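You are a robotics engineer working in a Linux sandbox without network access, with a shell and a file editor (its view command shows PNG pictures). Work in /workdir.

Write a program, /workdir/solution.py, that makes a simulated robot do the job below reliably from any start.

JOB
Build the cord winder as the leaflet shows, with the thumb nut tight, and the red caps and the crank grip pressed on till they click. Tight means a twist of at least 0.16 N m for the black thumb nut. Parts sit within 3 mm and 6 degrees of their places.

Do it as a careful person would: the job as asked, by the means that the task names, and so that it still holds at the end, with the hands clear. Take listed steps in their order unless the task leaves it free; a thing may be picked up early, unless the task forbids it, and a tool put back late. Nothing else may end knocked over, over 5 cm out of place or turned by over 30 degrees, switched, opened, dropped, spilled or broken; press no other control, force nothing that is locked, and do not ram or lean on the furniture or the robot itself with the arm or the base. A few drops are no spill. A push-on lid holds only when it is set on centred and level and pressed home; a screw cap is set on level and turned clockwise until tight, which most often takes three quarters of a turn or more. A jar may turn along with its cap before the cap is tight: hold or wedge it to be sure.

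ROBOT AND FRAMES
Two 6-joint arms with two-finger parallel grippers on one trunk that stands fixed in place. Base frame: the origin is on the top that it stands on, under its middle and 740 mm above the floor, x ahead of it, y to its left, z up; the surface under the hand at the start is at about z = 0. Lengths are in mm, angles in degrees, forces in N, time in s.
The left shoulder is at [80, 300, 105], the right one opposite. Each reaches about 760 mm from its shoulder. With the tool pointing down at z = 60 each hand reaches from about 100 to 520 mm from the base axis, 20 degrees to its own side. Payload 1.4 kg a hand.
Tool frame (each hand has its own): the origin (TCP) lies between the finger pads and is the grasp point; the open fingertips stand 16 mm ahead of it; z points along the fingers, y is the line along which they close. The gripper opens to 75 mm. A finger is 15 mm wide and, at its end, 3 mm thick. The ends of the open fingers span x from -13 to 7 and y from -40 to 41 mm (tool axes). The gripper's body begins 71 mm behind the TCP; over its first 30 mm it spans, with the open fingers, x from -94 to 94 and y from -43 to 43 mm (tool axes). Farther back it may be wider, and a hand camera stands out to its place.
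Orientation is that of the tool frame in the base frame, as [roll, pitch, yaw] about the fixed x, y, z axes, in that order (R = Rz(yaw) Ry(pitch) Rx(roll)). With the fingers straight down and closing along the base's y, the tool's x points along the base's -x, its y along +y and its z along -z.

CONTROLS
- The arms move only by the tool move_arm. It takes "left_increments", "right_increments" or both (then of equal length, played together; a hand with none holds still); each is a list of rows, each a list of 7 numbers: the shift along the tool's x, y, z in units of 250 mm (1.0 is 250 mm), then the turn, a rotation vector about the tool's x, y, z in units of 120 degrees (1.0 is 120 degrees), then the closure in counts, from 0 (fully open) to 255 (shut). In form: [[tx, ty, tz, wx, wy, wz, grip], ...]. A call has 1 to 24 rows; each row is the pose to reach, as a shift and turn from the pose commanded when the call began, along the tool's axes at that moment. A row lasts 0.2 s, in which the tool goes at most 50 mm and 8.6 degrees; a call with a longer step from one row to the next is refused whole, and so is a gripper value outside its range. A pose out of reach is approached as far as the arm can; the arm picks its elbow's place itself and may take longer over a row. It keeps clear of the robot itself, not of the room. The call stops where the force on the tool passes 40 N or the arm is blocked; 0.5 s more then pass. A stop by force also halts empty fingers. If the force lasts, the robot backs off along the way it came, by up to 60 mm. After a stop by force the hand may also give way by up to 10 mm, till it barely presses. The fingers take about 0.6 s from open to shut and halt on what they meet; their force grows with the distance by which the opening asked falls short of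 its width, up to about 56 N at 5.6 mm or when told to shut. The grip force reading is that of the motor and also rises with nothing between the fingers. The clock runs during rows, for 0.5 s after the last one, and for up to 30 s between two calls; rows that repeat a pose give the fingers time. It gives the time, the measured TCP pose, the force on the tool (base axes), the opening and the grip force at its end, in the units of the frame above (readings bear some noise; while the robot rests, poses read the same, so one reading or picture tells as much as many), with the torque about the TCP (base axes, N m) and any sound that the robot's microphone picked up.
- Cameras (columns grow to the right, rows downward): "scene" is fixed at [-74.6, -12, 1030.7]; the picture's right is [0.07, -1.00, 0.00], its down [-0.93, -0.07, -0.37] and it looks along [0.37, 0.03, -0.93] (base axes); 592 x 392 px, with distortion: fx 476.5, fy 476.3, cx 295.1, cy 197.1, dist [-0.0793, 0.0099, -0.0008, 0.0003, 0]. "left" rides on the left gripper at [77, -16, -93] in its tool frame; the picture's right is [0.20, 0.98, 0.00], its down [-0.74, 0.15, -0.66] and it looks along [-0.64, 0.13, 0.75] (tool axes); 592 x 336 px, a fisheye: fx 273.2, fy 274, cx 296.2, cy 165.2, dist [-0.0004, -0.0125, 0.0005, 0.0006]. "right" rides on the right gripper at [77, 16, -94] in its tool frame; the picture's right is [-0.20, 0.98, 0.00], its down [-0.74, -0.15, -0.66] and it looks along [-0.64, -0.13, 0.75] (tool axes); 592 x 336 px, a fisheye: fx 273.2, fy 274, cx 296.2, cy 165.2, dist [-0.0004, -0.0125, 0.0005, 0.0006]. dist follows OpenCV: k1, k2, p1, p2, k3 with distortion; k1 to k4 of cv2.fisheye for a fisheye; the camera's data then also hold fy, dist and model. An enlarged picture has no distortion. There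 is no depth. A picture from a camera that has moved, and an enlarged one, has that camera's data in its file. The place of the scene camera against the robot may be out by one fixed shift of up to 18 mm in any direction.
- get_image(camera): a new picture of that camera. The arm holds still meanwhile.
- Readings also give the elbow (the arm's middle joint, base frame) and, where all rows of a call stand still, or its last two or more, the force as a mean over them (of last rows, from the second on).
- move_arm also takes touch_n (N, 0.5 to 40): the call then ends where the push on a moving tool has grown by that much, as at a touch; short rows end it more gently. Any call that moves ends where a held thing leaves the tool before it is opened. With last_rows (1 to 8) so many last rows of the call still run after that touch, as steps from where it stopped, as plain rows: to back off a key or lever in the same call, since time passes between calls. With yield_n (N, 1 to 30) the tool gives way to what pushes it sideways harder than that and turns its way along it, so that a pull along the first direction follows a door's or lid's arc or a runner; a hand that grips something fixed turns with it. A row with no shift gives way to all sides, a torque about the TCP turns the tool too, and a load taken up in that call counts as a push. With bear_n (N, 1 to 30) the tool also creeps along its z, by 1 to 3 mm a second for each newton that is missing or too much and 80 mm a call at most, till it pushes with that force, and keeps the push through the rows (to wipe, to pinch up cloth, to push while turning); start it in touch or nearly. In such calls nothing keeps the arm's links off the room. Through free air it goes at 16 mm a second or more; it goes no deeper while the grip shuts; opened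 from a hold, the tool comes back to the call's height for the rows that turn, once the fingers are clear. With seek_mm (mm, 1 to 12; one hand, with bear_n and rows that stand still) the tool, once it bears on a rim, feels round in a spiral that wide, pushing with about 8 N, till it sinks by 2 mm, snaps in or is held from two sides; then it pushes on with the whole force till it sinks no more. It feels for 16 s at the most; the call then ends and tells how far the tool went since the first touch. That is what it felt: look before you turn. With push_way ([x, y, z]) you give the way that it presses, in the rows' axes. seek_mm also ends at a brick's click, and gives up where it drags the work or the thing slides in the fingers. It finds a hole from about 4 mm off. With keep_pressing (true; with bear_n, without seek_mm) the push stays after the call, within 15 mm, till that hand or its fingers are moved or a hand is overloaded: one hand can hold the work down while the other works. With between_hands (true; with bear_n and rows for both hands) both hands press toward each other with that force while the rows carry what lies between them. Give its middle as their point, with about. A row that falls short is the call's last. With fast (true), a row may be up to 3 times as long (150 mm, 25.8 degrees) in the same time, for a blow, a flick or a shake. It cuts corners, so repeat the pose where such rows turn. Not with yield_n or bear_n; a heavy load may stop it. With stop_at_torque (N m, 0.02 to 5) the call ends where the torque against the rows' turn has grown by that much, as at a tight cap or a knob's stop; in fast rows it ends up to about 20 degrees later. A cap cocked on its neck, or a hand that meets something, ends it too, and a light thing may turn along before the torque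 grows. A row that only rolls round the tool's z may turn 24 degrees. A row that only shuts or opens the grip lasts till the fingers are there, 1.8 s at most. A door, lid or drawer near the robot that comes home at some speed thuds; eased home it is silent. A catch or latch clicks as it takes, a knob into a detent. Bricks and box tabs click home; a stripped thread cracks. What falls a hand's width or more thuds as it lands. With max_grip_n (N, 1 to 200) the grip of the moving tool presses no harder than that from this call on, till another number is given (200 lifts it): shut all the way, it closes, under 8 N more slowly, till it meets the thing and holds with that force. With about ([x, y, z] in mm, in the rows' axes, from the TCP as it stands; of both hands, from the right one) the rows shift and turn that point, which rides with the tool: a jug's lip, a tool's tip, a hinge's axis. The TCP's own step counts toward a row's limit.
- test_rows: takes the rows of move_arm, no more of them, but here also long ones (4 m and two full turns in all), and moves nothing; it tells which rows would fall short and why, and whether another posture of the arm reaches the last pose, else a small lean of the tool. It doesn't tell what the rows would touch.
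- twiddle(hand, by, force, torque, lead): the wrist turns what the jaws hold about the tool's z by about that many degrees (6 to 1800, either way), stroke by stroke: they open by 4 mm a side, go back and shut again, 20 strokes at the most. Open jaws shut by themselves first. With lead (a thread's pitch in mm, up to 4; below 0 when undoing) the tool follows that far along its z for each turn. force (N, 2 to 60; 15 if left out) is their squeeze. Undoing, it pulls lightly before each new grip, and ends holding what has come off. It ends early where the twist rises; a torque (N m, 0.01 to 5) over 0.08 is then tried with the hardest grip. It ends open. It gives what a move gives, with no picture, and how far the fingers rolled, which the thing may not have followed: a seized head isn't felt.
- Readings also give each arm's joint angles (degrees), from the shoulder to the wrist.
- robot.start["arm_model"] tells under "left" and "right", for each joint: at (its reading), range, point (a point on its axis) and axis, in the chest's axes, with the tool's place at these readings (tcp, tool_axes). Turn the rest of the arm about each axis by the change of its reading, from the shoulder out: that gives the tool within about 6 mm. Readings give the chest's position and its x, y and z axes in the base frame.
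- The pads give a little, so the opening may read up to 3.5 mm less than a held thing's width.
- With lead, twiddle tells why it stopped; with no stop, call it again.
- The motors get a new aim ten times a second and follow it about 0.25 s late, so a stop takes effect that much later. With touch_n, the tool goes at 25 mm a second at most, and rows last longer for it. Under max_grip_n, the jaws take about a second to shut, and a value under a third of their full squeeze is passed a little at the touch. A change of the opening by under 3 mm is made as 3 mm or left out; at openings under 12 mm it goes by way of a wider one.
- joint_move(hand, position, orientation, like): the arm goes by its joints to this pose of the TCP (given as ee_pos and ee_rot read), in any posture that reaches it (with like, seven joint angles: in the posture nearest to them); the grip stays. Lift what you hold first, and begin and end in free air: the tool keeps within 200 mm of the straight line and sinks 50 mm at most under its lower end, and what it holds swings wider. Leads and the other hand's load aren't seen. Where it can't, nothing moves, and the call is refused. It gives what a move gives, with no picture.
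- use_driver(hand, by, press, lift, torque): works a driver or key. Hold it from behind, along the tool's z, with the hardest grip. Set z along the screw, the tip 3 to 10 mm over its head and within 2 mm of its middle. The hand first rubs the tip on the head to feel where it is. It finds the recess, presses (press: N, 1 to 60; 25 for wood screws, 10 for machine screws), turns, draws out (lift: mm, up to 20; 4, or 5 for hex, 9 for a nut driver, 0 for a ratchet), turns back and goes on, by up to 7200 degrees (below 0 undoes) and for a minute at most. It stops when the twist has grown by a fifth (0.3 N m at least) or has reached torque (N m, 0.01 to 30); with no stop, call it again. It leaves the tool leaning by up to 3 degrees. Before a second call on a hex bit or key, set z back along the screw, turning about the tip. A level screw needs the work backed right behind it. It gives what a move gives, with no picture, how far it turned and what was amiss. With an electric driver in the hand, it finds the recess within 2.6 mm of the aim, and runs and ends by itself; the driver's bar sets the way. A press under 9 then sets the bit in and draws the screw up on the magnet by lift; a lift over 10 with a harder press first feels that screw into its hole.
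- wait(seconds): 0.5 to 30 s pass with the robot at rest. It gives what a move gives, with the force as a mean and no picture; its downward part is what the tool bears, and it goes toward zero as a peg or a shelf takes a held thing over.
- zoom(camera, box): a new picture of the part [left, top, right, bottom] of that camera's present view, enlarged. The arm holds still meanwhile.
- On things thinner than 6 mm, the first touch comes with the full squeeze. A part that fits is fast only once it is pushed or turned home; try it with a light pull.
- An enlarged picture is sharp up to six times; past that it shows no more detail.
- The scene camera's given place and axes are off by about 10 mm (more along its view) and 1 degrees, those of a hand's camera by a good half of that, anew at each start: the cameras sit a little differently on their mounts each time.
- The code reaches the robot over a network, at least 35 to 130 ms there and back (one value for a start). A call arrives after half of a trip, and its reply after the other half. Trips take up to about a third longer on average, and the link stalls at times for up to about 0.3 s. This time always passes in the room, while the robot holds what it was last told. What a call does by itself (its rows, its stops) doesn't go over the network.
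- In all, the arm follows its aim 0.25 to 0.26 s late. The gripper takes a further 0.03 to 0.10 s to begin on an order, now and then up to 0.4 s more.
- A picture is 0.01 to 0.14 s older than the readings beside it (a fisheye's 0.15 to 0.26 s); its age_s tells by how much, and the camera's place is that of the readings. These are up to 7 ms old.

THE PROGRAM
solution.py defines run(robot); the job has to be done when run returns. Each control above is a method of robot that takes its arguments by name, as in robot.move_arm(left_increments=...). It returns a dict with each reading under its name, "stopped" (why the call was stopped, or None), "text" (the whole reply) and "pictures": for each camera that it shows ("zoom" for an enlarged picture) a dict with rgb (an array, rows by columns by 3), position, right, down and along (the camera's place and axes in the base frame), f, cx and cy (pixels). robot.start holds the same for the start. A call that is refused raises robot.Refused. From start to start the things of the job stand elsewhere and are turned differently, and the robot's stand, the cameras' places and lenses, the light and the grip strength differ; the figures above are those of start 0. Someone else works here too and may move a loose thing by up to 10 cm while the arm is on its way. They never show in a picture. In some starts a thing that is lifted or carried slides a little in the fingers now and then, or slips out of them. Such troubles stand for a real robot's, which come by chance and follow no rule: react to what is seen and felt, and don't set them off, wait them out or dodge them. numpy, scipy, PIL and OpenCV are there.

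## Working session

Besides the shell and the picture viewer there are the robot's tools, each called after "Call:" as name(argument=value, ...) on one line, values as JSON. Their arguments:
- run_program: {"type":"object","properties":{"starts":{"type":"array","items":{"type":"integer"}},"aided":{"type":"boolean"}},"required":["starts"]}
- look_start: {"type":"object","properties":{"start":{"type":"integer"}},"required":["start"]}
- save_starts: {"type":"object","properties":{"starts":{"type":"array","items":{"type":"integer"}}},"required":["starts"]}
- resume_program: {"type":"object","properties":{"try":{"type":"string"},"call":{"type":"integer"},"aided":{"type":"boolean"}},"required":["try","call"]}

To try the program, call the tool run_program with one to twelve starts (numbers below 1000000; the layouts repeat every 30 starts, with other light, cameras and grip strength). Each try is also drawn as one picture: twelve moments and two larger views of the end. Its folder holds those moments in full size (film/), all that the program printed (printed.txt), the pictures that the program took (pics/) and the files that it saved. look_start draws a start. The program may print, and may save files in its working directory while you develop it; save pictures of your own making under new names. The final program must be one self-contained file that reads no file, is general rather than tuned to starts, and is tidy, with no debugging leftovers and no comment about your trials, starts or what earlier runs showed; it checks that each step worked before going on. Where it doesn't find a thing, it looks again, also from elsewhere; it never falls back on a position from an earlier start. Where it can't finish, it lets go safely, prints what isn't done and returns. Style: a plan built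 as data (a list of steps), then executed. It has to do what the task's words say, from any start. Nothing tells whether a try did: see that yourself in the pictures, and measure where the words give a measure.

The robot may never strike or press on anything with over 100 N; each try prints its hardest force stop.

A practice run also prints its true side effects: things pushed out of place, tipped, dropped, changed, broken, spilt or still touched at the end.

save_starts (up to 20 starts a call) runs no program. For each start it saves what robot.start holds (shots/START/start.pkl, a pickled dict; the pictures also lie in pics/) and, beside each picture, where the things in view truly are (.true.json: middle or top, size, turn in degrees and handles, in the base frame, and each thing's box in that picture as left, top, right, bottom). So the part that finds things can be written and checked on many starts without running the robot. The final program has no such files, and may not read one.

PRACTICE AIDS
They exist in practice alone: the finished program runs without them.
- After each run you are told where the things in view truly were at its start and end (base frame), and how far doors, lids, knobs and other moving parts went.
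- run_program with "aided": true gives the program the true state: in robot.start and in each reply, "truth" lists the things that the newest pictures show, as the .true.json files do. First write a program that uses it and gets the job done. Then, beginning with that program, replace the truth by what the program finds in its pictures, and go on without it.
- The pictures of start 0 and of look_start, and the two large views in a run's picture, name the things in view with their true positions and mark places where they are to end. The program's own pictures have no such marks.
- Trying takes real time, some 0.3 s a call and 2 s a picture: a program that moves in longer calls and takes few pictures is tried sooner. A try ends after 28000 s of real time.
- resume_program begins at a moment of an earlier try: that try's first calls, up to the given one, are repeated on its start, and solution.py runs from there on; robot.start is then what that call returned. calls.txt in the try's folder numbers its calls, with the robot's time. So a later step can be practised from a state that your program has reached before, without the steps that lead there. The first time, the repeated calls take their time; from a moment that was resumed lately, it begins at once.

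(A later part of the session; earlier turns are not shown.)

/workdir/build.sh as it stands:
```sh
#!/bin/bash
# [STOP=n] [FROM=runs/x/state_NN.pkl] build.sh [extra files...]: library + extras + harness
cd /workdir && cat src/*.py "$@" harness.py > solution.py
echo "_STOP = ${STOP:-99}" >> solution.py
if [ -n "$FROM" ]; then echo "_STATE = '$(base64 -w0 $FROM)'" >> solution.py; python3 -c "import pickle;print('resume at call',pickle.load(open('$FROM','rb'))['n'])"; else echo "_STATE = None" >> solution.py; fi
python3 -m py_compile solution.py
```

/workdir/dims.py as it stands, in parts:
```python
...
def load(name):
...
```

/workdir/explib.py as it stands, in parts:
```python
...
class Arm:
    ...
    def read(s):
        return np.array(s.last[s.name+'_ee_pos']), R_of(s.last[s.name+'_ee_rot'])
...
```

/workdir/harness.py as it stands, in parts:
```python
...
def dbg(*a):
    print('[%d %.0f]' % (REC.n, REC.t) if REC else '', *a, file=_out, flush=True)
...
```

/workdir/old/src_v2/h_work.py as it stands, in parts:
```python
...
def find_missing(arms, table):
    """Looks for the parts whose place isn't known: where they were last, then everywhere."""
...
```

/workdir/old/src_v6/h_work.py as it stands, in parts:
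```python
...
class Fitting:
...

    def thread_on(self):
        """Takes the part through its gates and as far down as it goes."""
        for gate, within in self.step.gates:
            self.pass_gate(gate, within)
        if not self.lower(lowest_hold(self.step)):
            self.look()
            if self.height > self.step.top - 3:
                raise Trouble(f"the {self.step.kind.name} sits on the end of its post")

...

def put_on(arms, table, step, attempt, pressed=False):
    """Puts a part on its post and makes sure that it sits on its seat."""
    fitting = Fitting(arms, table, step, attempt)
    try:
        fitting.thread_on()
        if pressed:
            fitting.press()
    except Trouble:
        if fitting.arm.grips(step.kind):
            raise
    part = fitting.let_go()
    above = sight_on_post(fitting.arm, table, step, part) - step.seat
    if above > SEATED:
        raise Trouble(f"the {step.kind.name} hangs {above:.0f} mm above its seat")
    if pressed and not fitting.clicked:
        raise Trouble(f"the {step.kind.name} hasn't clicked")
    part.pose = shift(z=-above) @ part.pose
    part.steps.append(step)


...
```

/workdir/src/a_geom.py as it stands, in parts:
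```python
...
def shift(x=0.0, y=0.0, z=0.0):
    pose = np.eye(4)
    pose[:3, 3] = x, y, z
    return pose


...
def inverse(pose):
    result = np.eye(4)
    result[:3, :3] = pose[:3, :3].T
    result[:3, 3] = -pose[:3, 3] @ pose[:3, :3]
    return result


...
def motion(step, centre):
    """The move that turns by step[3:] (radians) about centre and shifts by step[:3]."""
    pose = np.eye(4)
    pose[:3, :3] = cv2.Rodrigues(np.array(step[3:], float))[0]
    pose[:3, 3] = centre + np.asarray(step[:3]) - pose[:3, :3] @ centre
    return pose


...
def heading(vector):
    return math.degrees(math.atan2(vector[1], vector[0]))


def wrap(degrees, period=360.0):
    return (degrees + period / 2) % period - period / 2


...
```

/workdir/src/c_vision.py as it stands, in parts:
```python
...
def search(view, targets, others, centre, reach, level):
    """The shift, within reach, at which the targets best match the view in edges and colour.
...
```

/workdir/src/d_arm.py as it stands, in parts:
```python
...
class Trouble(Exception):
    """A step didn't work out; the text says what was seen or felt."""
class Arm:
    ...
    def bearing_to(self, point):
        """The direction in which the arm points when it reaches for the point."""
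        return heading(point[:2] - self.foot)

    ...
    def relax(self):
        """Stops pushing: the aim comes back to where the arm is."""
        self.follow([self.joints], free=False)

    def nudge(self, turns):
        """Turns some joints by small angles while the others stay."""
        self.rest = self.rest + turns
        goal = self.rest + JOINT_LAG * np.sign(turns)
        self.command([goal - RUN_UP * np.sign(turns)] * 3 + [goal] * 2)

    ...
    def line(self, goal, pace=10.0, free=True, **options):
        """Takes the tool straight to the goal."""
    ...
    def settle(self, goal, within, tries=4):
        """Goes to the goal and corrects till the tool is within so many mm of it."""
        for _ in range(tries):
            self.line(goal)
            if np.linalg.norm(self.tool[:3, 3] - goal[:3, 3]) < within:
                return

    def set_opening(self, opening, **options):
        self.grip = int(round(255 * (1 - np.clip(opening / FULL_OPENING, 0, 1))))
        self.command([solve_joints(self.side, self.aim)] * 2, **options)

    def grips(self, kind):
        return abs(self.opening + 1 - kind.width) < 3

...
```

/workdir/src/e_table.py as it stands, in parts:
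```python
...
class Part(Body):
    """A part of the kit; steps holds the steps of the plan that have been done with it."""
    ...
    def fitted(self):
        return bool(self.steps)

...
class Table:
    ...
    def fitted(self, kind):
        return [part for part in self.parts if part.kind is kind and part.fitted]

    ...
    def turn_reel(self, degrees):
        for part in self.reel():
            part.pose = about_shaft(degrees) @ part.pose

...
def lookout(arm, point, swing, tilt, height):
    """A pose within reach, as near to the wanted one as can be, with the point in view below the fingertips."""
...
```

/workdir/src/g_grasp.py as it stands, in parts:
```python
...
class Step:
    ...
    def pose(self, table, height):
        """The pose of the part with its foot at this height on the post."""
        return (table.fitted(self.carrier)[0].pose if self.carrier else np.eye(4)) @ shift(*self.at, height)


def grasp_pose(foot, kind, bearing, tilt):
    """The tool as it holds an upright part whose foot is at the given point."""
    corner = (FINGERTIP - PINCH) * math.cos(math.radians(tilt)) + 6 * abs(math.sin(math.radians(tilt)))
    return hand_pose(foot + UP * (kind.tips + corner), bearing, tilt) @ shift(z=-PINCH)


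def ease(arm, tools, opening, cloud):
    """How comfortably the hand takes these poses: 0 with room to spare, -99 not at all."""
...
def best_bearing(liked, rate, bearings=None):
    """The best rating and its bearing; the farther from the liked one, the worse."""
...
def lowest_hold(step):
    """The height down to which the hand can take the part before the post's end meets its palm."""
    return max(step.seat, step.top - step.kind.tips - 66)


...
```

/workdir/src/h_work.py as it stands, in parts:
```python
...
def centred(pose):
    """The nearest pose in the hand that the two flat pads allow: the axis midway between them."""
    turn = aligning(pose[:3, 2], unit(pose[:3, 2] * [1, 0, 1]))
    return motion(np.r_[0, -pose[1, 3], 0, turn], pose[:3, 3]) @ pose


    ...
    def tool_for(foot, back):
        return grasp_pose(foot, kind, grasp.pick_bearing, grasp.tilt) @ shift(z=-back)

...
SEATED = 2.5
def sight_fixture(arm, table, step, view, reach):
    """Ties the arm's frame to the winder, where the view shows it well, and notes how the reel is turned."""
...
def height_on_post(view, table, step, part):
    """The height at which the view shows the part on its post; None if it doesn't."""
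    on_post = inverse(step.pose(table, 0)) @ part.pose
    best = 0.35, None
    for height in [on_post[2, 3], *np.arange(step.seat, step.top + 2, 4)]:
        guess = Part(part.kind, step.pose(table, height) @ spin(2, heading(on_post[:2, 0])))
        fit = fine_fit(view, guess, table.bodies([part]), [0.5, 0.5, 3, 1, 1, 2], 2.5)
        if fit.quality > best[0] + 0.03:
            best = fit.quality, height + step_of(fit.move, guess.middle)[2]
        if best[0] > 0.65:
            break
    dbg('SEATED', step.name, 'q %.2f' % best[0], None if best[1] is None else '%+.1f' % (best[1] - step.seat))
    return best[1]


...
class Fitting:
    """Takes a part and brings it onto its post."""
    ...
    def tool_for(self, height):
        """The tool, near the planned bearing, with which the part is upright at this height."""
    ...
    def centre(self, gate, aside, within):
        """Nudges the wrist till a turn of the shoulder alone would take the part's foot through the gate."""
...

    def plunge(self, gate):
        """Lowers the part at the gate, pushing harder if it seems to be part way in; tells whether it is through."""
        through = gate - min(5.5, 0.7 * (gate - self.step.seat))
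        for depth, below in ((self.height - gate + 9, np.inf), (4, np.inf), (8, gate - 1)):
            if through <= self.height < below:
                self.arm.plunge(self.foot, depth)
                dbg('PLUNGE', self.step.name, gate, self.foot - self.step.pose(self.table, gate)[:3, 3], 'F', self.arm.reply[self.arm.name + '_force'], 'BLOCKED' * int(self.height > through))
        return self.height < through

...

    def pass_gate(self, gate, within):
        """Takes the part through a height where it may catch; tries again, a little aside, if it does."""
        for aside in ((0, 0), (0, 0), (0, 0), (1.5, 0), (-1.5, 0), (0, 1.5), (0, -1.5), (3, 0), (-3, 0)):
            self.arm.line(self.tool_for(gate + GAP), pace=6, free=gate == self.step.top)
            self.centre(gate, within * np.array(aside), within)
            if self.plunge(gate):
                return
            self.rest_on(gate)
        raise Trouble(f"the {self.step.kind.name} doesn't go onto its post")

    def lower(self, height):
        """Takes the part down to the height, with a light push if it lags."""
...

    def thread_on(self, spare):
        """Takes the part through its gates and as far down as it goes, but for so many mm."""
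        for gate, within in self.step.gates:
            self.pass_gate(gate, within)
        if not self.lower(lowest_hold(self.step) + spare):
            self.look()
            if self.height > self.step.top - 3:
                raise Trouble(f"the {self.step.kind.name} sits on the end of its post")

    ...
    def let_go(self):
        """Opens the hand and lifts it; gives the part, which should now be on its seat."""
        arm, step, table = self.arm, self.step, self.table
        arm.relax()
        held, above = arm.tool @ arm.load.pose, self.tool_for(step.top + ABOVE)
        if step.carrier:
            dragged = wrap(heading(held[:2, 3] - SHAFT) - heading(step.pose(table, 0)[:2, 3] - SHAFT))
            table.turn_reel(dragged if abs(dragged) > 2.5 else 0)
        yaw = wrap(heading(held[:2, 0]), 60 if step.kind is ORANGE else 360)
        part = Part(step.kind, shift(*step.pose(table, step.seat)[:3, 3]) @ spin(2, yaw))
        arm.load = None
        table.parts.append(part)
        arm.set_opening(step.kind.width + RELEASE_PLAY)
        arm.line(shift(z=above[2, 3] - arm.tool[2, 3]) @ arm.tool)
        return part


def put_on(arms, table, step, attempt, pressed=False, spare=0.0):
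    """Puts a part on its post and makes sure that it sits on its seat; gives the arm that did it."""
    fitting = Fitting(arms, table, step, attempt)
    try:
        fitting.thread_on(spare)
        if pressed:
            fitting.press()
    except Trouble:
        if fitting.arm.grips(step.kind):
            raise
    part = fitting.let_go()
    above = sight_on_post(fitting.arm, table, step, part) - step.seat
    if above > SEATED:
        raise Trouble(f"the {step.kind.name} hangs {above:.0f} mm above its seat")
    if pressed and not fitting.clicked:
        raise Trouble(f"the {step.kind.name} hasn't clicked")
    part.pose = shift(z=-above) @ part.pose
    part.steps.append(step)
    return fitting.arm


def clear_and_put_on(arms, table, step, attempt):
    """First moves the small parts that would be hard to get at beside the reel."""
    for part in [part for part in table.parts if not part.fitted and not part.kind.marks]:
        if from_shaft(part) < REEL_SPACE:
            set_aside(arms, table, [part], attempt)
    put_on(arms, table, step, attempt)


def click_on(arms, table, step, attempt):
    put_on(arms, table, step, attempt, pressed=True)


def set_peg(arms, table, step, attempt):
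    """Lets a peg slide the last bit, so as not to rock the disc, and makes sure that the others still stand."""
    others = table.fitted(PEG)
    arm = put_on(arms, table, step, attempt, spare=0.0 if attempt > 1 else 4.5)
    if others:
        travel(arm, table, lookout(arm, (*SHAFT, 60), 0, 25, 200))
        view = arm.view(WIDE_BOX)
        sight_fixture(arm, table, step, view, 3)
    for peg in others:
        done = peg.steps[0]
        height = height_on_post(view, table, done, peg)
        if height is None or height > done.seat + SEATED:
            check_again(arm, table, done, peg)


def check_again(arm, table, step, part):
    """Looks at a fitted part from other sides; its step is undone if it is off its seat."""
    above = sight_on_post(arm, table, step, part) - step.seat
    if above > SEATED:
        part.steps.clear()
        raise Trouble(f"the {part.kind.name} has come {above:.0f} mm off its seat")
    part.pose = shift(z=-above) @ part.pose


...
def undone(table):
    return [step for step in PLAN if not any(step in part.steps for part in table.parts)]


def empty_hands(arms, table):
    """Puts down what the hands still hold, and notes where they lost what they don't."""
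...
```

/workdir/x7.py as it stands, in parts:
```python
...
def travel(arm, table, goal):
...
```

```bash
cd /workdir && python3 - <<'EOF'
p='src/h_work.py'; s=open(p).read()
a=s.index("def set_peg("); b=s.index("def check_again(")
s=s[:a]+s[b:]
s=s.replace('''    part.pose = shift(z=-above) @ part.pose


# ------------------------------------------------------------------ turning the nut
''','''    part.pose = shift(z=-above) @ part.pose


# ------------------------------------------------------------------ standing the pegs on their studs

# The opening that takes in a peg which is cocked on its stud, and how much higher than usual it is closed.
COCKED_OPENING, COCKED_RISE = 62.0, 19.0


def straighten(arm, table, peg):
    """Closes the fingers loosely round a peg's top, from two sides. If it is cocked on its stud, it slides down."""
    step, cloud = peg.steps[0], table.cloud([peg])

    def hold(bearing):
        tools = [grasp_pose(peg.pose[:3, 3] + COCKED_RISE * UP, PEG, bearing, tilt) for tilt in TILTS[1:5]]
        rated = [(ease(arm, [tool, shift(z=35) @ tool], COCKED_OPENING, cloud), tool) for tool in tools]
        return max(rated, key=lambda pair: pair[0])

    rating, middle = best_bearing(arm.bearing_to(peg.middle), lambda way: min(hold(way - 45)[0], hold(way + 45)[0]))
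    dbg('STRAIGHTEN', step.name, 'rating %.1f' % rating, 'swing %.0f' % (middle - arm.bearing_to(peg.middle)))
    if rating < -20:
        raise Trouble(f"the {arm.name} hand can't get round the {PEG.name}")
    for bearing in (middle - 45, middle + 45):
        travel(arm, table, shift(z=35) @ hold(bearing)[1])
        arm.set_opening(COCKED_OPENING)
        sight_fixture(arm, table, step, arm.view(WIDE_BOX), 3)
        arm.settle(hold(bearing)[1], 1.5, 3)
        arm.set_opening(PEG.width + 3)
        arm.set_opening(PEG.width + PICK_PLAY)
        arm.line(shift(z=35) @ arm.tool)


def stands(view, table, peg):
    height = height_on_post(view, table, peg.steps[0], peg)
    return height is not None and height < peg.steps[0].seat + SEATED


def set_peg(arms, table, step, attempt):
    """Lets a peg slide down its stud by itself, as a peg that rubs there can jolt the others off theirs.

    Then makes sure that all of them stand.
    """
    fitting = Fitting(arms, table, step, attempt)
    fitting.pass_gate(*step.gates[0])
    arm, new = fitting.arm, fitting.let_go()
    travel(arm, table, lookout(arm, (*SHAFT, 60), 0, 25, 200))
    view = arm.view(WIDE_BOX)
    new.steps.append(step)
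    pegs = table.fitted(PEG)
    sight_fixture(arm, table, step, view, 3)
    for peg in [peg for peg in pegs if not stands(view, table, peg)]:
        try:
            straighten(arm, table, peg)
            check_again(arm, table, peg.steps[0], peg)
        except Trouble:
            dbg('PEG OFF', _tb.format_exc()[-90:])
            peg.steps.clear()
    if table.fitted(PEG) != pegs:
        raise Trouble(f"a {PEG.name} doesn't stand on its stud")


# ------------------------------------------------------------------ turning the nut
''')
s=s.replace('''    def thread_on(self, spare):
        """Takes the part through its gates and as far down as it goes, but for so many mm."""''','''    def thread_on(self):
        """Takes the part through its gates and as far down as it goes."""''')
s=s.replace("self.lower(lowest_hold(self.step) + spare)","self.lower(lowest_hold(self.step))")
s=s.replace("def put_on(arms, table, step, attempt, pressed=False, spare=0.0):","def put_on(arms, table, step, attempt, pressed=False):")
s=s.replace("fitting.thread_on(spare)","fitting.thread_on()")
s=s.replace('''        arm, step, table = self.arm, self.step, self.table
        arm.relax()
''','''        arm, step, table = self.arm, self.step, self.table
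''')
s=s.replace('''            raise
    part = fitting.let_go()''','''            raise
    fitting.arm.relax()
    part = fitting.let_go()''')
s=s.replace("    best = 0.35, None\n","    best = 0.47 if part.kind is PEG else 0.35, None\n")
s=s.replace('''    part.steps.append(step)
    return fitting.arm
''','''    part.steps.append(step)
''').replace("makes sure that it sits on its seat; gives the arm that did it.","makes sure that it sits on its seat.")
open(p,'w').write(s)
EOF
grep -n "put_on(" src/*.py
cat > x8.py <<'EOF'
def experiment(arms, table):
    step = undone(table)[0]
    f = Fitting(arms, table, step, 0); arm = f.arm
    rng = np.random.default_rng(1)
    def state():
        T = arm.reply['truth']; d = [t for t in T if 'orange' in t['name']][0]
        return [(int(t['centre'][0]), int(t['centre'][1]), int(t['centre'][2]), t['tilt'], int(wrap(t['yaw'] - d['yaw']))) for t in T if 'peg' in t['name']], d['yaw']
    arm.line(f.tool_for(step.top + GAP), pace=6); f.centre(step.top, np.zeros(2), 0.8)
    arm.robot.get_image(camera='scene')
    yaw0 = arm.robot.get_image(camera='scene')['truth'][0]['yaw']; t0 = _tm.time(); k = 0
    while _tm.time() - t0 < 2400:
        k += 1; depth = (9, 7.5, 6)[k % 3]
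        arm.plunge(f.foot, f.height - step.top + depth)
        while f.height > step.top - depth * 0.55 and f.height < step.top - 0.5 and k:
            h = f.height; arm.plunge(f.foot, 3)
            if f.height > h - 0.3: break
        h, F, off = f.height - step.top, arm.reply[arm.name + '_force'], (f.foot - step.pose(table, 0)[:3, 3])[:2]
        if h < -2.5:
            hold = f.tool_for(step.seat)
            arm.set_opening(PEG.width + RELEASE_PLAY)
            S, yaw = state()
            dbg('REL', k, depth, '%.1f' % h, off, F, yaw, S)
            if any(s[2] != 69 for s in S): return
            table.turn_reel(yaw - yaw0); yaw0 = yaw
            arm.settle(f.tool_for(step.seat), 1.0, 2)
            arm.set_opening(0)
            arm.load.pose = centred(inverse(arm.tool) @ step.pose(table, step.seat))
        else:
            dbg('BLOCK', k, '%.1f' % h, off, F)
        arm.line(f.tool_for(step.top + GAP + 2), pace=6, free=False)
        S, yaw = state(); table.turn_reel(yaw - yaw0); yaw0 = yaw
        if k % 10 == 0 or h > -2.5:
            arm.line(f.tool_for(step.top + GAP), pace=6); f.centre(step.top, np.zeros(2), 0.8)
            yaw0 = arm.robot.get_image(camera='scene')['truth'][0]['yaw']
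        else:
            arm.line(f.tool_for(step.top + GAP), pace=6)
            for _ in range(2):
                slopes = arm.slopes(f.foot)[:, [1, 3, 4]]
                turns = np.linalg.solve(slopes, step.pose(table, step.top)[:3, 3] - f.foot)
                misses = (np.abs(turns) * np.linalg.norm(slopes, axis=0))[1:]
                if np.linalg.norm(misses) < 1.0: break
                arm.nudge(np.r_[0, 0, 0, turns[1:] * (misses > 0.5), 0])
EOF
FROM=runs/039_start120/state_11.pkl ./build.sh x8.py
```

```text
src/h_work.py:460:def put_on(arms, table, step, attempt, pressed=False):
src/h_work.py:481:def clear_and_put_on(arms, table, step, attempt):
src/h_work.py:486:    put_on(arms, table, step, attempt)
src/h_work.py:490:    put_on(arms, table, step, attempt, pressed=True)
resume at call 361
```

Call:
resume_program(try="039_start120", call=361, aided=true)

```text
start 120: the program ran to its end; ended at 1330 s after 626 calls; force stops 0; side effects: none; picture: runs/047_start120/film.png
truly, at the start (base frame, mm): orange disc middle [220.0, 218.0, 16.0], turned -95.0 degrees; yellow disc middle [274.0, -310.0, 14.0], turned -92.0 degrees; white ring middle [504.0, 40.0, 5.0], turned -77.0 degrees; white ring middle [461.0, -28.0, 5.0], turned -55.0 degrees; blue peg middle [336.0, 276.0, 31.0], turned -78.0 degrees; blue peg middle [398.0, 213.0, 31.0], turned -121.0 degrees; blue peg middle [463.0, 133.0, 31.0], turned -80.0 degrees; blue peg middle [529.0, 298.0, 31.0], turned -121.0 degrees; blue peg middle [468.0, 241.0, 31.0], turned -53.0 degrees; blue peg middle [410.0, 148.0, 31.0], turned -58.0 degrees; grey roller middle [446.0, -265.0, 15.0], turned -83.0 degrees; grey roller middle [469.0, -324.0, 15.0], turned -93.0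 degrees; black thumb nut middle [450.0, -116.0, 9.0], turned -111.0 degrees; green crank grip middle [506.0, -93.0, 20.0], turned -108.0 degrees; red cap middle [415.0, -338.0, 8.0], turned -60.0 degrees; leaflet middle [663.0, -41.0, 133.0], turned -91.0 degrees
truly, at the end (base frame, mm): orange disc middle [333.0, -5.0, 46.0], turned -81.0 degrees; yellow disc middle [274.0, -310.0, 14.0], turned -92.0 degrees; white ring middle [504.0, 40.0, 5.0], turned -77.0 degrees; white ring middle [333.0, -5.0, 25.0], turned -33.0 degrees; blue peg middle [382.0, -24.0, 69.0], turned -67.0 degrees; blue peg middle [341.0, -56.0, 69.0], turned -167.0 degrees; blue peg middle [325.0, 46.0, 69.0], turned -65.0 degrees; blue peg middle [196.0, 259.0, 10.0], turned -71.0 degrees; blue peg middle [293.0, -38.0, 69.0], turned -88.0 degrees; blue peg middle [374.0, 27.0, 69.0], turned -101.0 degrees; grey roller middle [354.0, -145.0, 61.0], turned -60.0 degrees; grey roller middle [312.0, -145.0, 61.0], turned -77.0 degrees; black thumb nut middle [450.0, -116.0, 9.0], turned -111.0 degrees; green crank grip middle [506.0, -93.0, 20.0], turned -108.0 degrees; red cap middle [354.0, -145.0, 85.0], turned -26.0 degrees; red cap middle [312.0, -145.0, 85.0], turned -88.0 degrees
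```

```bash
cd /workdir && grep -E "REL|BLOCK|Trace|Error|real" runs/047_start120/out.txt | cut -c1-230 | tail -12; grep -c REL runs/047_start120/out.txt; grep REL runs/047_start120/out.txt | awk '{print $6}' | sort -n | tr '\n' ' '; grep -c BLOCK runs/047_start120/out.txt;  grep BLOCK runs/047_start120/out.txt | cut -c1-100
```

```text
[909 1219] REL 71 6 -5.6 [-0.09 -0.33] [-0.4, 1.1, 0.2] -84.0 [(380, -26, 69, 0, 13), (337, -57, 69, 0, -87), (328, 47, 69, 0, 16), (285, 16, 69, 0, -130), (290, -35, 69, 0, -7), (375, 25, 69, 0, -20)]
[915 1227] REL 72 9 -7.4 [0.17 1.27] [-1.6, 0.7, 0.1] -85.0 [(380, -26, 69, 0, 14), (337, -56, 69, 0, -86), (328, 47, 69, 0, 16), (285, 17, 69, 0, -130), (290, -35, 69, 0, -6), (375, 25, 69, 0, -19)]
[923 1240] REL 73 7.5 -4.5 [-0.26  0.38] [-0.8, 0.8, 1.4] -84.0 [(380, -26, 69, 0, 13), (338, -56, 69, 0, -86), (327, 47, 69, 0, 16), (285, 16, 69, 0, -131), (291, -35, 69, 0, -7), (374, 26, 69, 0, -20)]
[930 1249] REL 74 6 -4.5 [-1.16  0.03] [-0.3, 0.9, -0.4] -84.0 [(380, -26, 69, 0, 14), (338, -56, 69, 0, -86), (327, 47, 69, 0, 16), (285, 16, 69, 0, -131), (291, -35, 69, 0, -7), (374, 26, 69, 0, -19)]
[936 1258] REL 75 9 -8.1 [-0.05  0.23] [-1.5, 1.2, -0.1] -84.0 [(380, -26, 69, 0, 14), (338, -56, 69, 0, -86), (327, 47, 69, 0, 16), (285, 16, 69, 0, -131), (291, -35, 69, 0, -7), (374, 26, 69, 0, -19)]
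[943 1268] REL 76 7.5 -7.3 [-0.04  0.8 ] [-1.4, 2.2, -0.8] -84.0 [(380, -26, 69, 0, 14), (338, -56, 69, 0, -86), (327, 47, 69, 0, 16), (285, 16, 69, 0, -132), (291, -35, 69, 0, -7), (374, 26, 69, 0, -19)]
[952 1282] REL 77 6 -5.4 [-0.14 -0.83] [-2.6, 3.0, -2.2] -83.0 [(380, -25, 69, 0, 13), (339, -56, 69, 0, -87), (326, 47, 69, 0, 16), (285, 15, 69, 0, -132), (291, -36, 69, 0, -7), (374, 26, 69, 0, -20)]
[960 1293] REL 78 9 -8.9 [-0.74 -0.44] [-1.4, 0.5, 0.2] -82.0 [(381, -24, 69, 0, 14), (340, -56, 69, 0, -86), (325, 46, 69, 0, 16), (284, 14, 69, 0, -133), (292, -37, 69, 0, -7), (373, 27, 69, 0, -19)]
[966 1302] REL 79 7.5 -6.2 [-0.33  0.47] [-0.8, 1.7, 0.6] -82.0 [(381, -24, 69, 0, 14), (340, -56, 69, 0, -86), (325, 46, 69, 0, 16), (284, 14, 69, 0, -133), (292, -37, 69, 0, -7), (373, 27, 69, 0, -19)]
[972 1311] REL 80 6 -4.7 [-0.47  0.75] [-0.9, 1.3, 1.5] -82.0 [(381, -24, 69, 0, 14), (340, -56, 69, 0, -86), (325, 46, 69, 0, 16), (284, 14, 69, 0, -133), (292, -37, 69, 0, -7), (373, 27, 69, 0, -19)]
[987 1330] REL 81 9 -3.5 [-0.92 -0.36] [-1.1, 2.8, 3.9] -81.0 [(382, -24, 69, 0, 14), (341, -56, 69, 0, -86), (325, 46, 69, 0, 16), (202, 242, 10, 90, -170), (293, -38, 69, 0, -7), (374, 27, 69, 0, -20)]
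[987 1330] real time 933.9175181388855
80
-9.7 -8.9 -8.8 -8.7 -8.6 -8.4 -8.4 -8.4 -8.3 -8.3 -8.3 -8.1 -8.1 -8.1 -8.1 -8.0 -7.9 -7.7 -7.7 -7.7 -7.5 -7.5 -7.5 -7.4 -7.4 -7.3 -7.2 -7.2 -7.1 -7.0 -6.9 -6.9 -6.8 -6.8 -6.8 -6.6 -6.6 -6.6 -6.5 -6.5 -6.5 -6.4 -6.2 -6.0 -5.9 -5.9 -5.8 -5.8 -5.8 -5.7 -5.6 -5.6 -5.5 -5.5 -5.4 -5.4 -5.4 -5.4 -5.3 -5.2 -5.2 -5.1 -5.0 -4.9 -4.9 -4.9 -4.8 -4.7 -4.7 -4.7 -4.6 -4.5 -4.5 -4.3 -4.0 -3.8 -3.5 -3.5 -3.4 -3.4 1
[523 687] BLOCK 19 -1.9 [ 2.42 -4.35] [-1.3, 0.7, 4.4]
```

```bash
cd /workdir && for f in runs/0[23]*/out.txt; do grep -B3 RESTS $f | grep "PLUNGE blue" | sed "s|^|${f:5:14} |"; done | cut -c1-120; echo; python3 - <<'EOF'
import glob,re
from collections import Counter
C=Counter()
for f in sorted(glob.glob('/workdir/runs/0[23]*/out.txt')):
    L=open(f).read().split('\n'); seq=[]
    for i,l in enumerate(L):
        if 'PLUNGE blue' in l:
            v=re.search(r'23.5 \[([^\]]*)\] F \[([^\]]*)\]',l); z=float(v.group(1).split()[2]); F=float(v.group(2).split(',')[2]); seq.append((z,F))
            if 'BLOCKED' not in l:
                C[len(seq)]+=1
                nxt=[x for x in L[i+1:i+4] if 'lowered' in x]
                if len(seq)>=3 or F>2.5 or len(nxt)>1: print(f[14:28],seq,[re.search(r'seat(\S+ \S+)',x).group(1) for x in nxt])
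                seq=[]
        elif 'RESTS' in l: seq=[]
print(C)
EOF
grep -B12 "REL 81" runs/047_start120/out.txt | cut -c1-150
```

```text
037_start98/ou [268 318] PLUNGE blue peg 1 23.5 [ 0.25 -1.08 -1.44] F [-5.2, 6.2, -1.4] BLOCKED
037_start98/ou [269 320] PLUNGE blue peg 1 23.5 [ 0.37 -1.06 -1.45] F [-0.3, -1.0, 3.0] BLOCKED
037_start98/ou [270 322] PLUNGE blue peg 1 23.5 [ 0.42 -1.1  -1.78] F [-1.8, 1.9, 5.2] BLOCKED
038_start102/o [410 509] PLUNGE blue peg 6 23.5 [ 0.14 -1.48 -1.7 ] F [-2.6, 3.3, 4.5] BLOCKED
038_start102/o [411 511] PLUNGE blue peg 6 23.5 [ 0.11 -1.43 -2.05] F [-3.0, 3.9, 4.5] BLOCKED
038_start102/o [412 513] PLUNGE blue peg 6 23.5 [-0.54 -1.79 -2.89] F [-5.3, 5.9, 8.1] BLOCKED
038_start98/ou [269 336] PLUNGE blue peg 1 23.5 [-0.07 -0.86 -1.29] F [-1.4, 1.7, 0.2] BLOCKED
038_start98/ou [270 338] PLUNGE blue peg 1 23.5 [ 0.11 -0.62 -1.74] F [-3.1, 3.1, 0.9] BLOCKED
038_start98/ou [271 340] PLUNGE blue peg 1 23.5 [ 0.31 -1.02 -1.84] F [-2.6, 2.7, 3.2] BLOCKED
038_start98/ou [274 344] PLUNGE blue peg 1 23.5 [ 1.34 -0.93 -0.51] F [0.2, -0.9, 1.8] BLOCKED
038_start98/ou [275 346] PLUNGE blue peg 1 23.5 [ 1.21 -1.04 -1.04] F [-2.3, 4.5, 1.1] BLOCKED
038_start98/ou [276 348] PLUNGE blue peg 1 23.5 [ 1.14 -0.86 -1.06] F [-0.3, -0.5, 4.9] BLOCKED
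039_start121/o [357 454] PLUNGE blue peg 6 23.5 [ 0.1  -0.31 -2.8 ] F [-1.1, 1.5, 1.6] BLOCKED
039_start121/o [358 456] PLUNGE blue peg 6 23.5 [ 0.05 -0.46 -3.84] F [-1.8, 1.7, 3.1] BLOCKED
039_start121/o [359 458] PLUNGE blue peg 6 23.5 [ 0.22 -0.45 -4.03] F [-2.6, 2.4, 6.5] BLOCKED
039_start126/o [389 525] PLUNGE blue peg 6 23.5 [-0.43  0.32 -2.67] F [-0.7, 2.2, 1.9] BLOCKED
039_start126/o [390 527] PLUNGE blue peg 6 23.5 [-0.69 -0.08 -3.67] F [-2.0, 2.8, 2.5] BLOCKED
039_start126/o [391 529] PLUNGE blue peg 6 23.5 [-0.75 -0.15 -4.01] F [-2.0, 2.6, 6.5] BLOCKED

023_start3/out [(-7.52, 1.3)] ['-1.0: +3.7', '-6.0: +2.3']
024_start3/out [(-9.73, -1.2)] ['-1.0: +3.0', '-6.0: +0.7']
024_start4/out [(-7.22, 0.1)] ['-1.0: +2.5', '-6.0: +1.6']
024_start6/out [(-6.33, 1.2)] ['-1.0: +6.2', '-6.0: +4.8', '-14.0: +4.1']
025_start5/out [(-1.47, 0.9), (-1.58, 2.6), (-1.64, -0.4), (-1.94, 1.1), (-1.46, -0.5), (-1.66, 1.6), (-1.8, 1.5), (-2.1, 2.1), (-1.79, 1.6), (-1.88, 3.1), (-1.93, 1.2), (-2.14, 2.5), (-2.11, 1.9), (-2.42, 2.7), (-1.79, 0.3), (-1.88, 1.5), (-1.79, 2.0), (-1.77, 2.8), (-6.46, -1.1)] ['-1.0: -0.3']
026_start33/ou [(-1.76, -0.5), (-5.05, 0.9), (-3.43, -0.2), (-9.21, -1.3)] ['-1.0: -0.6']
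026_start33/ou [(-2.35, 0.7), (-4.74, 0.6), (-3.25, 1.2), (-5.84, -0.7)] ['-1.0: +0.0']
026_start34/ou [(-2.87, 2.4), (-5.24, 0.9), (-5.86, -0.2)] ['-1.0: -0.7']
026_start38/ou [(-1.2, 0.0), (-4.63, 0.0), (-2.75, 0.3), (-5.79, -0.1)] ['-1.0: -0.5']
027_start13/ou [(-1.0, 1.1), (-3.37, 1.8), (-5.6, -1.1)] ['-1.0: +0.5']
027_start15/ou [(-4.12, 1.3), (-4.33, 1.9), (-3.23, -0.1), (-4.04, 3.2), (-4.09, 0.6), (-4.49, 0.6), (-3.61, 0.7), (-4.02, 2.4), (-2.83, -2.0), (-5.33, 0.8), (-3.54, 1.5), (-6.52, 0.8)] ['-1.0: +0.3']
Counter({1: 306, 2: 111, 4: 3, 3: 2, 19: 1, 12: 1})
[978 1317] held q 0.70 change [-2.64 -0.13  3.41] [ 0.48 -1.98  0.08] at [13.05 -0.13 46.63] lean 2.2 w 18.9
[978 1317] fixture q 0.82 n 354 [ 0.7  -0.18  0.05] [ 0.23  0.07 -0.23]
[978 1317]    reel q 0.87 [-0.43 -0.05  0.  ] [-0.23 -0.2  -0.78] rough 1
[978 1317] miss [3.41 2.03] gap 4.5
[980 1320] held q 0.68 change [-0.01  0.02 -0.06] [0.03 0.   0.1 ] at [13.05 -0.11 46.57] lean 1.4 w 18.9
[980 1320] fixture q 0.83 n 336 [ 0.42  0.18 -0.03] [0.19 0.25 0.03]
[980 1320]    reel q 0.85 [-0.42 -0.08  0.06] [-0.18 -0.13 -1.01] rough 1
[980 1320] miss [-0.9   0.16] gap 3.9
[982 1322] held q 0.71 change [0.01 0.03 0.03] [-0.04  0.   -0.05] at [13.05 -0.08 46.6 ] lean 1.5 w 18.9
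[982 1322] fixture q 0.84 n 349 [ 0.23 -0.23  0.04] [0.21 0.09 0.11]
[982 1322]    reel q 0.85 [-0.42 -0.05  0.05] [-0.24 -0.19 -1.13] rough 1
[982 1322] miss [0.74 0.15] gap 3.9
[987 1330] REL 81 9 -3.5 [-0.92 -0.36] [-1.1, 2.8, 3.9] -81.0 [(382, -24, 69, 0, 14), (341, -56, 69, 0, -86), (325, 46, 69, 0, 16), (202, 242, 10, 90,
```

```bash
cd /workdir && python3 - <<'EOF'
p='src/h_work.py'; s=open(p).read()
s=s.replace('''    def plunge(self, gate):
        """Lowers the part at the gate, pushing harder if it seems to be part way in; tells whether it is through."""
        through = gate - min(5.5, 0.7 * (gate - self.step.seat))
        for depth, below in ((self.height - gate + 9, np.inf), (4, np.inf), (8, gate - 1)):''','''    def plunge(self, gate, sure):
        """Lowers the part at the gate, pushing harder if it seems to be part way in; tells whether it is through."""
        through = gate - min(sure, 0.7 * (gate - self.step.seat))
        for depth, below in ((self.height - gate + 1.64 * sure, np.inf), (4, np.inf), (8, gate - 1)):''')
s=s.replace('''    def pass_gate(self, gate, within):
        """Takes the part through a height where it may catch; tries again, a little aside, if it does."""''','''    def pass_gate(self, gate, within, sure=5.5):
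        """Takes the part so many mm past a height where it may catch; tries again, a little aside, if it does."""''')
s=s.replace("if self.plunge(gate):","if self.plunge(gate, sure):")
s=s.replace('''    fitting.pass_gate(*step.gates[0])
    arm, new''','''    try:
        fitting.pass_gate(*step.gates[0], sure=7.0)
    except Trouble:
        if fitting.arm.grips(PEG):
            raise
    arm, new''')
open(p,'w').write(s)
EOF
cat > x9.py <<'EOF'
def experiment(arms, table):
    rng = np.random.default_rng(3); let_go = Fitting.let_go
    def state(arm):
        T = arm.robot.get_image(camera='scene')['truth']
        return [(int(t['centre'][0]), int(t['centre'][1]), int(t['centre'][2]), t['tilt']) for t in T if 'peg' in t['name']]
    def cock(f):
        arm, step = f.arm, f.step
        arm.settle(f.tool_for(step.seat + 10), 0.8, 2)
        a = rng.uniform(0, 2 * np.pi); pivot = step.pose(table, step.top - 3)[:3, 3]
        start = f.tool_for(step.seat + 10)
        arm.line(motion(np.r_[0, 0, 0, np.radians(17) * np.array([-np.sin(a), np.cos(a), 0])], pivot) @ start, pace=4, free=False)
        arm.relax(); arm.set_opening(PEG.width + 22); arm.line(shift(z=50) @ arm.tool)
        part = Part(PEG, step.pose(table, step.seat)); arm.load = None; table.parts.append(part)
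        dbg('COCKED', step.name, 'dir %.0f' % wrap(np.degrees(a) - heading(pivot[:2] - SHAFT)), state(arm))
        return part
    Fitting.let_go = cock
    t0 = _tm.time()
    while _tm.time() - t0 < 2000:
        step = undone(table)[0]
        try:
            empty_hands(arms, table); find_missing(arms, table)
            set_peg(arms, table, step, 0)
        except Trouble as trouble:
            dbg('TROUBLE', trouble)
        S = state(arms[0]); dbg('AFTER', S)
        if any(s[2] != 69 for s in S): return
        if len(table.fitted(PEG)) == 6: table.fitted(PEG)[rng.integers(6)].steps.clear()
EOF
FROM=runs/039_start120/state_11.pkl ./build.sh x9.py
```

```text
resume at call 361
```

Call:
resume_program(try="039_start120", call=361, aided=true)

```text
start 120: the program ran to its end; ended at 926 s after 347 calls; force stops 0; side effects: none; picture: runs/048_start120/film.png
truly, at the start (base frame, mm): orange disc middle [220.0, 218.0, 16.0], turned -95.0 degrees; yellow disc middle [274.0, -310.0, 14.0], turned -92.0 degrees; white ring middle [504.0, 40.0, 5.0], turned -77.0 degrees; white ring middle [461.0, -28.0, 5.0], turned -55.0 degrees; blue peg middle [336.0, 276.0, 31.0], turned -78.0 degrees; blue peg middle [398.0, 213.0, 31.0], turned -121.0 degrees; blue peg middle [463.0, 133.0, 31.0], turned -80.0 degrees; blue peg middle [529.0, 298.0, 31.0], turned -121.0 degrees; blue peg middle [468.0, 241.0, 31.0], turned -53.0 degrees; blue peg middle [410.0, 148.0, 31.0], turned -58.0 degrees; grey roller middle [446.0, -265.0, 15.0], turned -83.0 degrees; grey roller middle [469.0, -324.0, 15.0], turned -93.0 degrees; black thumb nut middle [450.0, -116.0, 9.0], turned -111.0 degrees; green crank grip middle [506.0, -93.0, 20.0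], turned -108.0 degrees; red cap middle [415.0, -338.0, 8.0], turned -60.0 degrees; leaflet middle [663.0, -41.0, 133.0], turned -91.0 degrees
truly, at the end (base frame, mm): orange disc middle [333.0, -6.0, 46.0], turned -89.0 degrees; yellow disc middle [274.0, -310.0, 14.0], turned -92.0 degrees; white ring middle [504.0, 40.0, 5.0], turned -77.0 degrees; blue peg middle [387.0, -33.0, 78.0], turned -164.0 degrees; blue peg middle [334.0, -58.0, 69.0], turned 105.0 degrees; blue peg middle [332.0, 47.0, 69.0], turned 68.0 degrees; blue peg middle [288.0, 20.0, 69.0], turned 138.0 degrees; blue peg middle [289.0, -32.0, 69.0], turned -22.0 degrees; blue peg middle [378.0, 21.0, 69.0], turned -127.0 degrees; grey roller middle [354.0, -145.0, 61.0], turned -60.0 degrees; grey roller middle [312.0, -145.0, 61.0], turned -77.0 degrees; black thumb nut middle [450.0, -116.0, 9.0], turned -111.0 degrees; green crank grip middle [506.0, -93.0, 20.0], turned -108.0 degrees; red cap middle [354.0, -145.0, 85.0], turned -26.0 degrees; red cap middle [312.0, -145.0, 85.0], turned -88.0 degrees; leaflet middle [663.0, -41.0, 133.0], turned -91.0 degrees
```

```bash
cd /workdir && grep -E "COCKED|AFTER|STRAIGHT|TROUBLE|PEG OFF|STOPPED|PLUNGE|Error|real|SEATED.*(None|\+[2-9])" runs/048_start120/out.txt | cut -c1-200; tail -32 runs/048_start120/out.txt | cut -c1-150
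```

```text
[376 486] PLUNGE blue peg 6 23.5 [ -0.29   0.76 -11.81] F [-1.5, 2.5, 0.2] 
[383 494] COCKED blue peg 6 dir -121 [(380, -28, 69, 0), (336, -57, 69, 0), (329, 47, 69, 0), (286, 18, 69, 0), (290, -34, 69, 0), (376, 24, 69, 0)]
[386 497] AFTER [(380, -28, 69, 0), (336, -57, 69, 0), (329, 47, 69, 0), (286, 18, 69, 0), (290, -34, 69, 0), (376, 24, 69, 0)]
[404 524] PLUNGE blue peg 2 23.5 [  0.08  -0.82 -10.09] F [-1.3, -1.8, -1.6] 
[411 532] COCKED blue peg 2 dir 15 [(380, -26, 69, 0), (338, -56, 69, 0), (327, 47, 69, 0), (285, 16, 69, 0), (291, -36, 69, 0), (374, 26, 69, 0)]
[414 534] AFTER [(380, -26, 69, 0), (338, -56, 69, 0), (327, 47, 69, 0), (285, 16, 69, 0), (291, -36, 69, 0), (374, 26, 69, 0)]
[433 561] PLUNGE blue peg 3 23.5 [  0.09   0.16 -10.04] F [-2.0, 1.0, 0.3] 
[440 570] COCKED blue peg 3 dir 173 [(381, -24, 69, 0), (340, -56, 69, 0), (326, 47, 69, 0), (285, 15, 69, 0), (292, -37, 69, 0), (374, 27, 69, 0)]
[443 572] AFTER [(381, -24, 69, 0), (340, -56, 69, 0), (326, 47, 69, 0), (285, 15, 69, 0), (292, -37, 69, 0), (374, 27, 69, 0)]
[460 599] PLUNGE blue peg 1 23.5 [ 0.01  0.54 -8.84] F [-3.9, -1.9, -1.6] 
[467 608] COCKED blue peg 1 dir 177 [(382, -23, 69, 0), (342, -56, 69, 0), (325, 46, 69, 0), (285, 13, 69, 0), (293, -38, 69, 0), (374, 28, 69, 0)]
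[470 610] AFTER [(382, -23, 69, 0), (342, -56, 69, 0), (325, 46, 69, 0), (285, 13, 69, 0), (293, -38, 69, 0), (374, 28, 69, 0)]
[491 637] PLUNGE blue peg 4 23.5 [-0.4   0.47 -8.42] F [-0.1, -0.4, 1.4] 
[498 646] COCKED blue peg 4 dir -48 [(381, -25, 69, 0), (341, -57, 69, 0), (326, 46, 69, 0), (285, 14, 69, 0), (292, -37, 69, 0), (374, 27, 69, 0)]
[501 647] AFTER [(381, -25, 69, 0), (341, -57, 69, 0), (326, 46, 69, 0), (285, 14, 69, 0), (292, -37, 69, 0), (374, 27, 69, 0)]
[518 671] PLUNGE blue peg 6 23.5 [  0.32   1.11 -11.51] F [-1.7, 1.4, -0.6] 
[525 680] COCKED blue peg 6 dir 106 [(381, -24, 69, 0), (340, -56, 69, 0), (326, 47, 69, 0), (284, 8, 78, 15), (292, -36, 69, 0), (374, 27, 69, 0)]
[527 682] SEATED blue peg 6 q 0.47 None
[527 682] STRAIGHTEN blue peg 6 rating -3.9 swing 40
[545 706] AFTER [(381, -24, 69, 0), (340, -56, 69, 0), (326, 47, 69, 0), (285, 15, 69, 0), (292, -36, 69, 0), (374, 27, 69, 0)]
[571 740] PLUNGE blue peg 5 23.5 [  0.35   1.26 -10.85] F [-0.9, 2.1, -1.4] 
[577 747] COCKED blue peg 5 dir -58 [(381, -23, 69, 0), (341, -56, 69, 0), (331, 52, 78, 17), (284, 14, 69, 0), (292, -38, 69, 0), (373, 28, 69, 0)]
[579 749] SEATED blue peg 5 q 0.47 None
[579 749] STRAIGHTEN blue peg 5 rating -4.6 swing -30
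[597 775] AFTER [(381, -23, 69, 0), (341, -56, 69, 0), (324, 46, 69, 0), (284, 14, 69, 0), (292, -38, 69, 0), (373, 28, 69, 0)]
[614 803] PLUNGE blue peg 1 23.5 [-0.27 -0.42 -8.91] F [-1.5, -1.6, 0.8] 
[621 812] COCKED blue peg 1 dir -153 [(380, -27, 69, 0), (338, -57, 69, 0), (329, 47, 69, 0), (286, 17, 69, 0), (291, -35, 69, 0), (376, 25, 69, 0)]
[624 814] AFTER [(380, -27, 69, 0), (338, -57, 69, 0), (329, 47, 69, 0), (286, 17, 69, 0), (291, -35, 69, 0), (376, 25, 69, 0)]
[640 834] PLUNGE blue peg 4 23.5 [ -0.99  -0.15 -13.74] F [-3.0, -2.0, -1.9] 
[646 842] COCKED blue peg 4 dir -60 [(380, -27, 69, 0), (338, -57, 69, 0), (329, 47, 69, 0), (286, 17, 69, 0), (291, -35, 69, 0), (376, 25, 69, 0)]
[649 844] AFTER [(380, -27, 69, 0), (338, -57, 69, 0), (329, 47, 69, 0), (286, 17, 69, 0), (291, -35, 69, 0), (376, 25, 69, 0)]
[674 879] PLUNGE blue peg 5 23.5 [-1.05  1.04 -8.21] F [-0.4, 0.4, 0.2] 
[681 887] COCKED blue peg 5 dir 171 [(379, -29, 69, 0), (336, -57, 69, 0), (331, 47, 69, 0), (287, 19, 69, 0), (289, -33, 69, 0), (377, 23, 69, 0)]
[684 890] AFTER [(379, -29, 69, 0), (336, -57, 69, 0), (331, 47, 69, 0), (287, 19, 69, 0), (289, -33, 69, 0), (377, 23, 69, 0)]
[702 919] PLUNGE blue peg 1 23.5 [ 0.28 -1.06 -9.7 ] F [-3.4, -2.0, 0.5] 
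[707 925] TROUBLE the right arm can't reach that far
[708 925] AFTER [(387, -33, 78, 17), (334, -58, 69, 0), (332, 47, 69, 0), (288, 20, 69, 0), (289, -32, 69, 0), (378, 21, 69, 0)]
[708 925] real time 533.8668150901794
[673 876] miss [-0.85 -0.08] gap 4.5
[674 879] PLUNGE blue peg 5 23.5 [-1.05  1.04 -8.21] F [-0.4, 0.4, 0.2] 
[681 887] COCKED blue peg 5 dir 171 [(379, -29, 69, 0), (336, -57, 69, 0), (331, 47, 69, 0), (287, 19, 69, 0), (289, -33, 69, 0), (377, 23, 69, 0)]
[683 890] fixture q 0.81 n 380 [ 0.98  0.06 -0.32] [-0.02 -0.08  0.02]
[683 890]    reel q 0.90 [0.01 0.21 0.1 ] [-0.07  0.23  0.32] rough -3
[683 890] SEATED blue peg 2 q 0.87 -0.1
[683 890] SEATED blue peg 3 q 0.84 -0.2
[683 890] SEATED blue peg 6 q 0.89 -0.2
[683 890] SEATED blue peg 1 q 0.81 -0.1
[683 890] SEATED blue peg 4 q 0.79 +0.1
[683 890] SEATED blue peg 5 q 0.87 +0.1
[684 890] AFTER [(379, -29, 69, 0), (336, -57, 69, 0), (331, 47, 69, 0), (287, 19, 69, 0), (289, -33, 69, 0), (377, 23, 69, 0)]
[684 890] STEP blue peg 1 right [46.08 30.91] tilt 20 bearings -10 80 rating -2.4
[688 899] sight blue peg [ 1.93 -0.06 -0.77] merit 0.55 q 0.85
[690 901] sight blue peg [-0.53 -0.31  0.53] merit 0.42 q 0.92
[693 905] closed 18.9 [-1.    0.55  0.36]
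[695 906] held q 0.91 change [-0.52 -0.15  0.03] [ 0.27 -0.06 -0.64] at [ 9.92 -0.46 42.48] lean 0.7 w 18.9
[697 910] held q 0.93 change [ 0.04 -0.    0.13] [ 0.   -0.    0.02] at [ 9.96 -0.46 42.61] lean 0.6 w 18.9
[697 910] fixture q 0.88 n 214 [-0.48 -0.01  1.52] [-0.09 -0.08 -0.04]
[697 910]    reel q 0.87 [ 0.05 -0.08  0.1 ] [ 0.07  0.07 -0.29] rough 0
[699 913] held q 0.88 change [-0.04  0.04 -0.12] [-0.04  0.   -0.08] at [ 9.92 -0.42 42.49] lean 0.5 w 18.9
[699 913] fixture q 0.82 n 275 [-0.41  0.31 -0.06] [-0.13 -0.04 -0.09]
[699 913]    reel q 0.85 [ 0.17 -0.06 -0.04] [ 0.21 -0.02  0.14] rough 0
[699 913] miss [-1.78 -0.35] gap 3.8
[701 916] held q 0.89 change [-0.01  0.   -0.02] [-0.04 -0.   -0.07] at [ 9.91 -0.41 42.47] lean 0.1 w 18.9
[701 916] fixture q 0.85 n 272 [-1.07  0.91  0.19] [-0.16  0.03  0.06]
[701 916]    reel q 0.87 [ 0.19 -0.11  0.01] [ 0.23 -0.01  0.11] rough 0
[701 916] miss [ 0.66 -0.3 ] gap 3.7
[702 919] PLUNGE blue peg 1 23.5 [ 0.28 -1.06 -9.7 ] F [-3.4, -2.0, 0.5] 
[707 925] TROUBLE the right arm can't reach that far
[708 925] AFTER [(387, -33, 78, 17), (334, -58, 69, 0), (332, 47, 69, 0), (288, 20, 69, 0), (289, -32, 69, 0), (378, 21, 69, 0)]
[708 925] real time 533.8668150901794
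```

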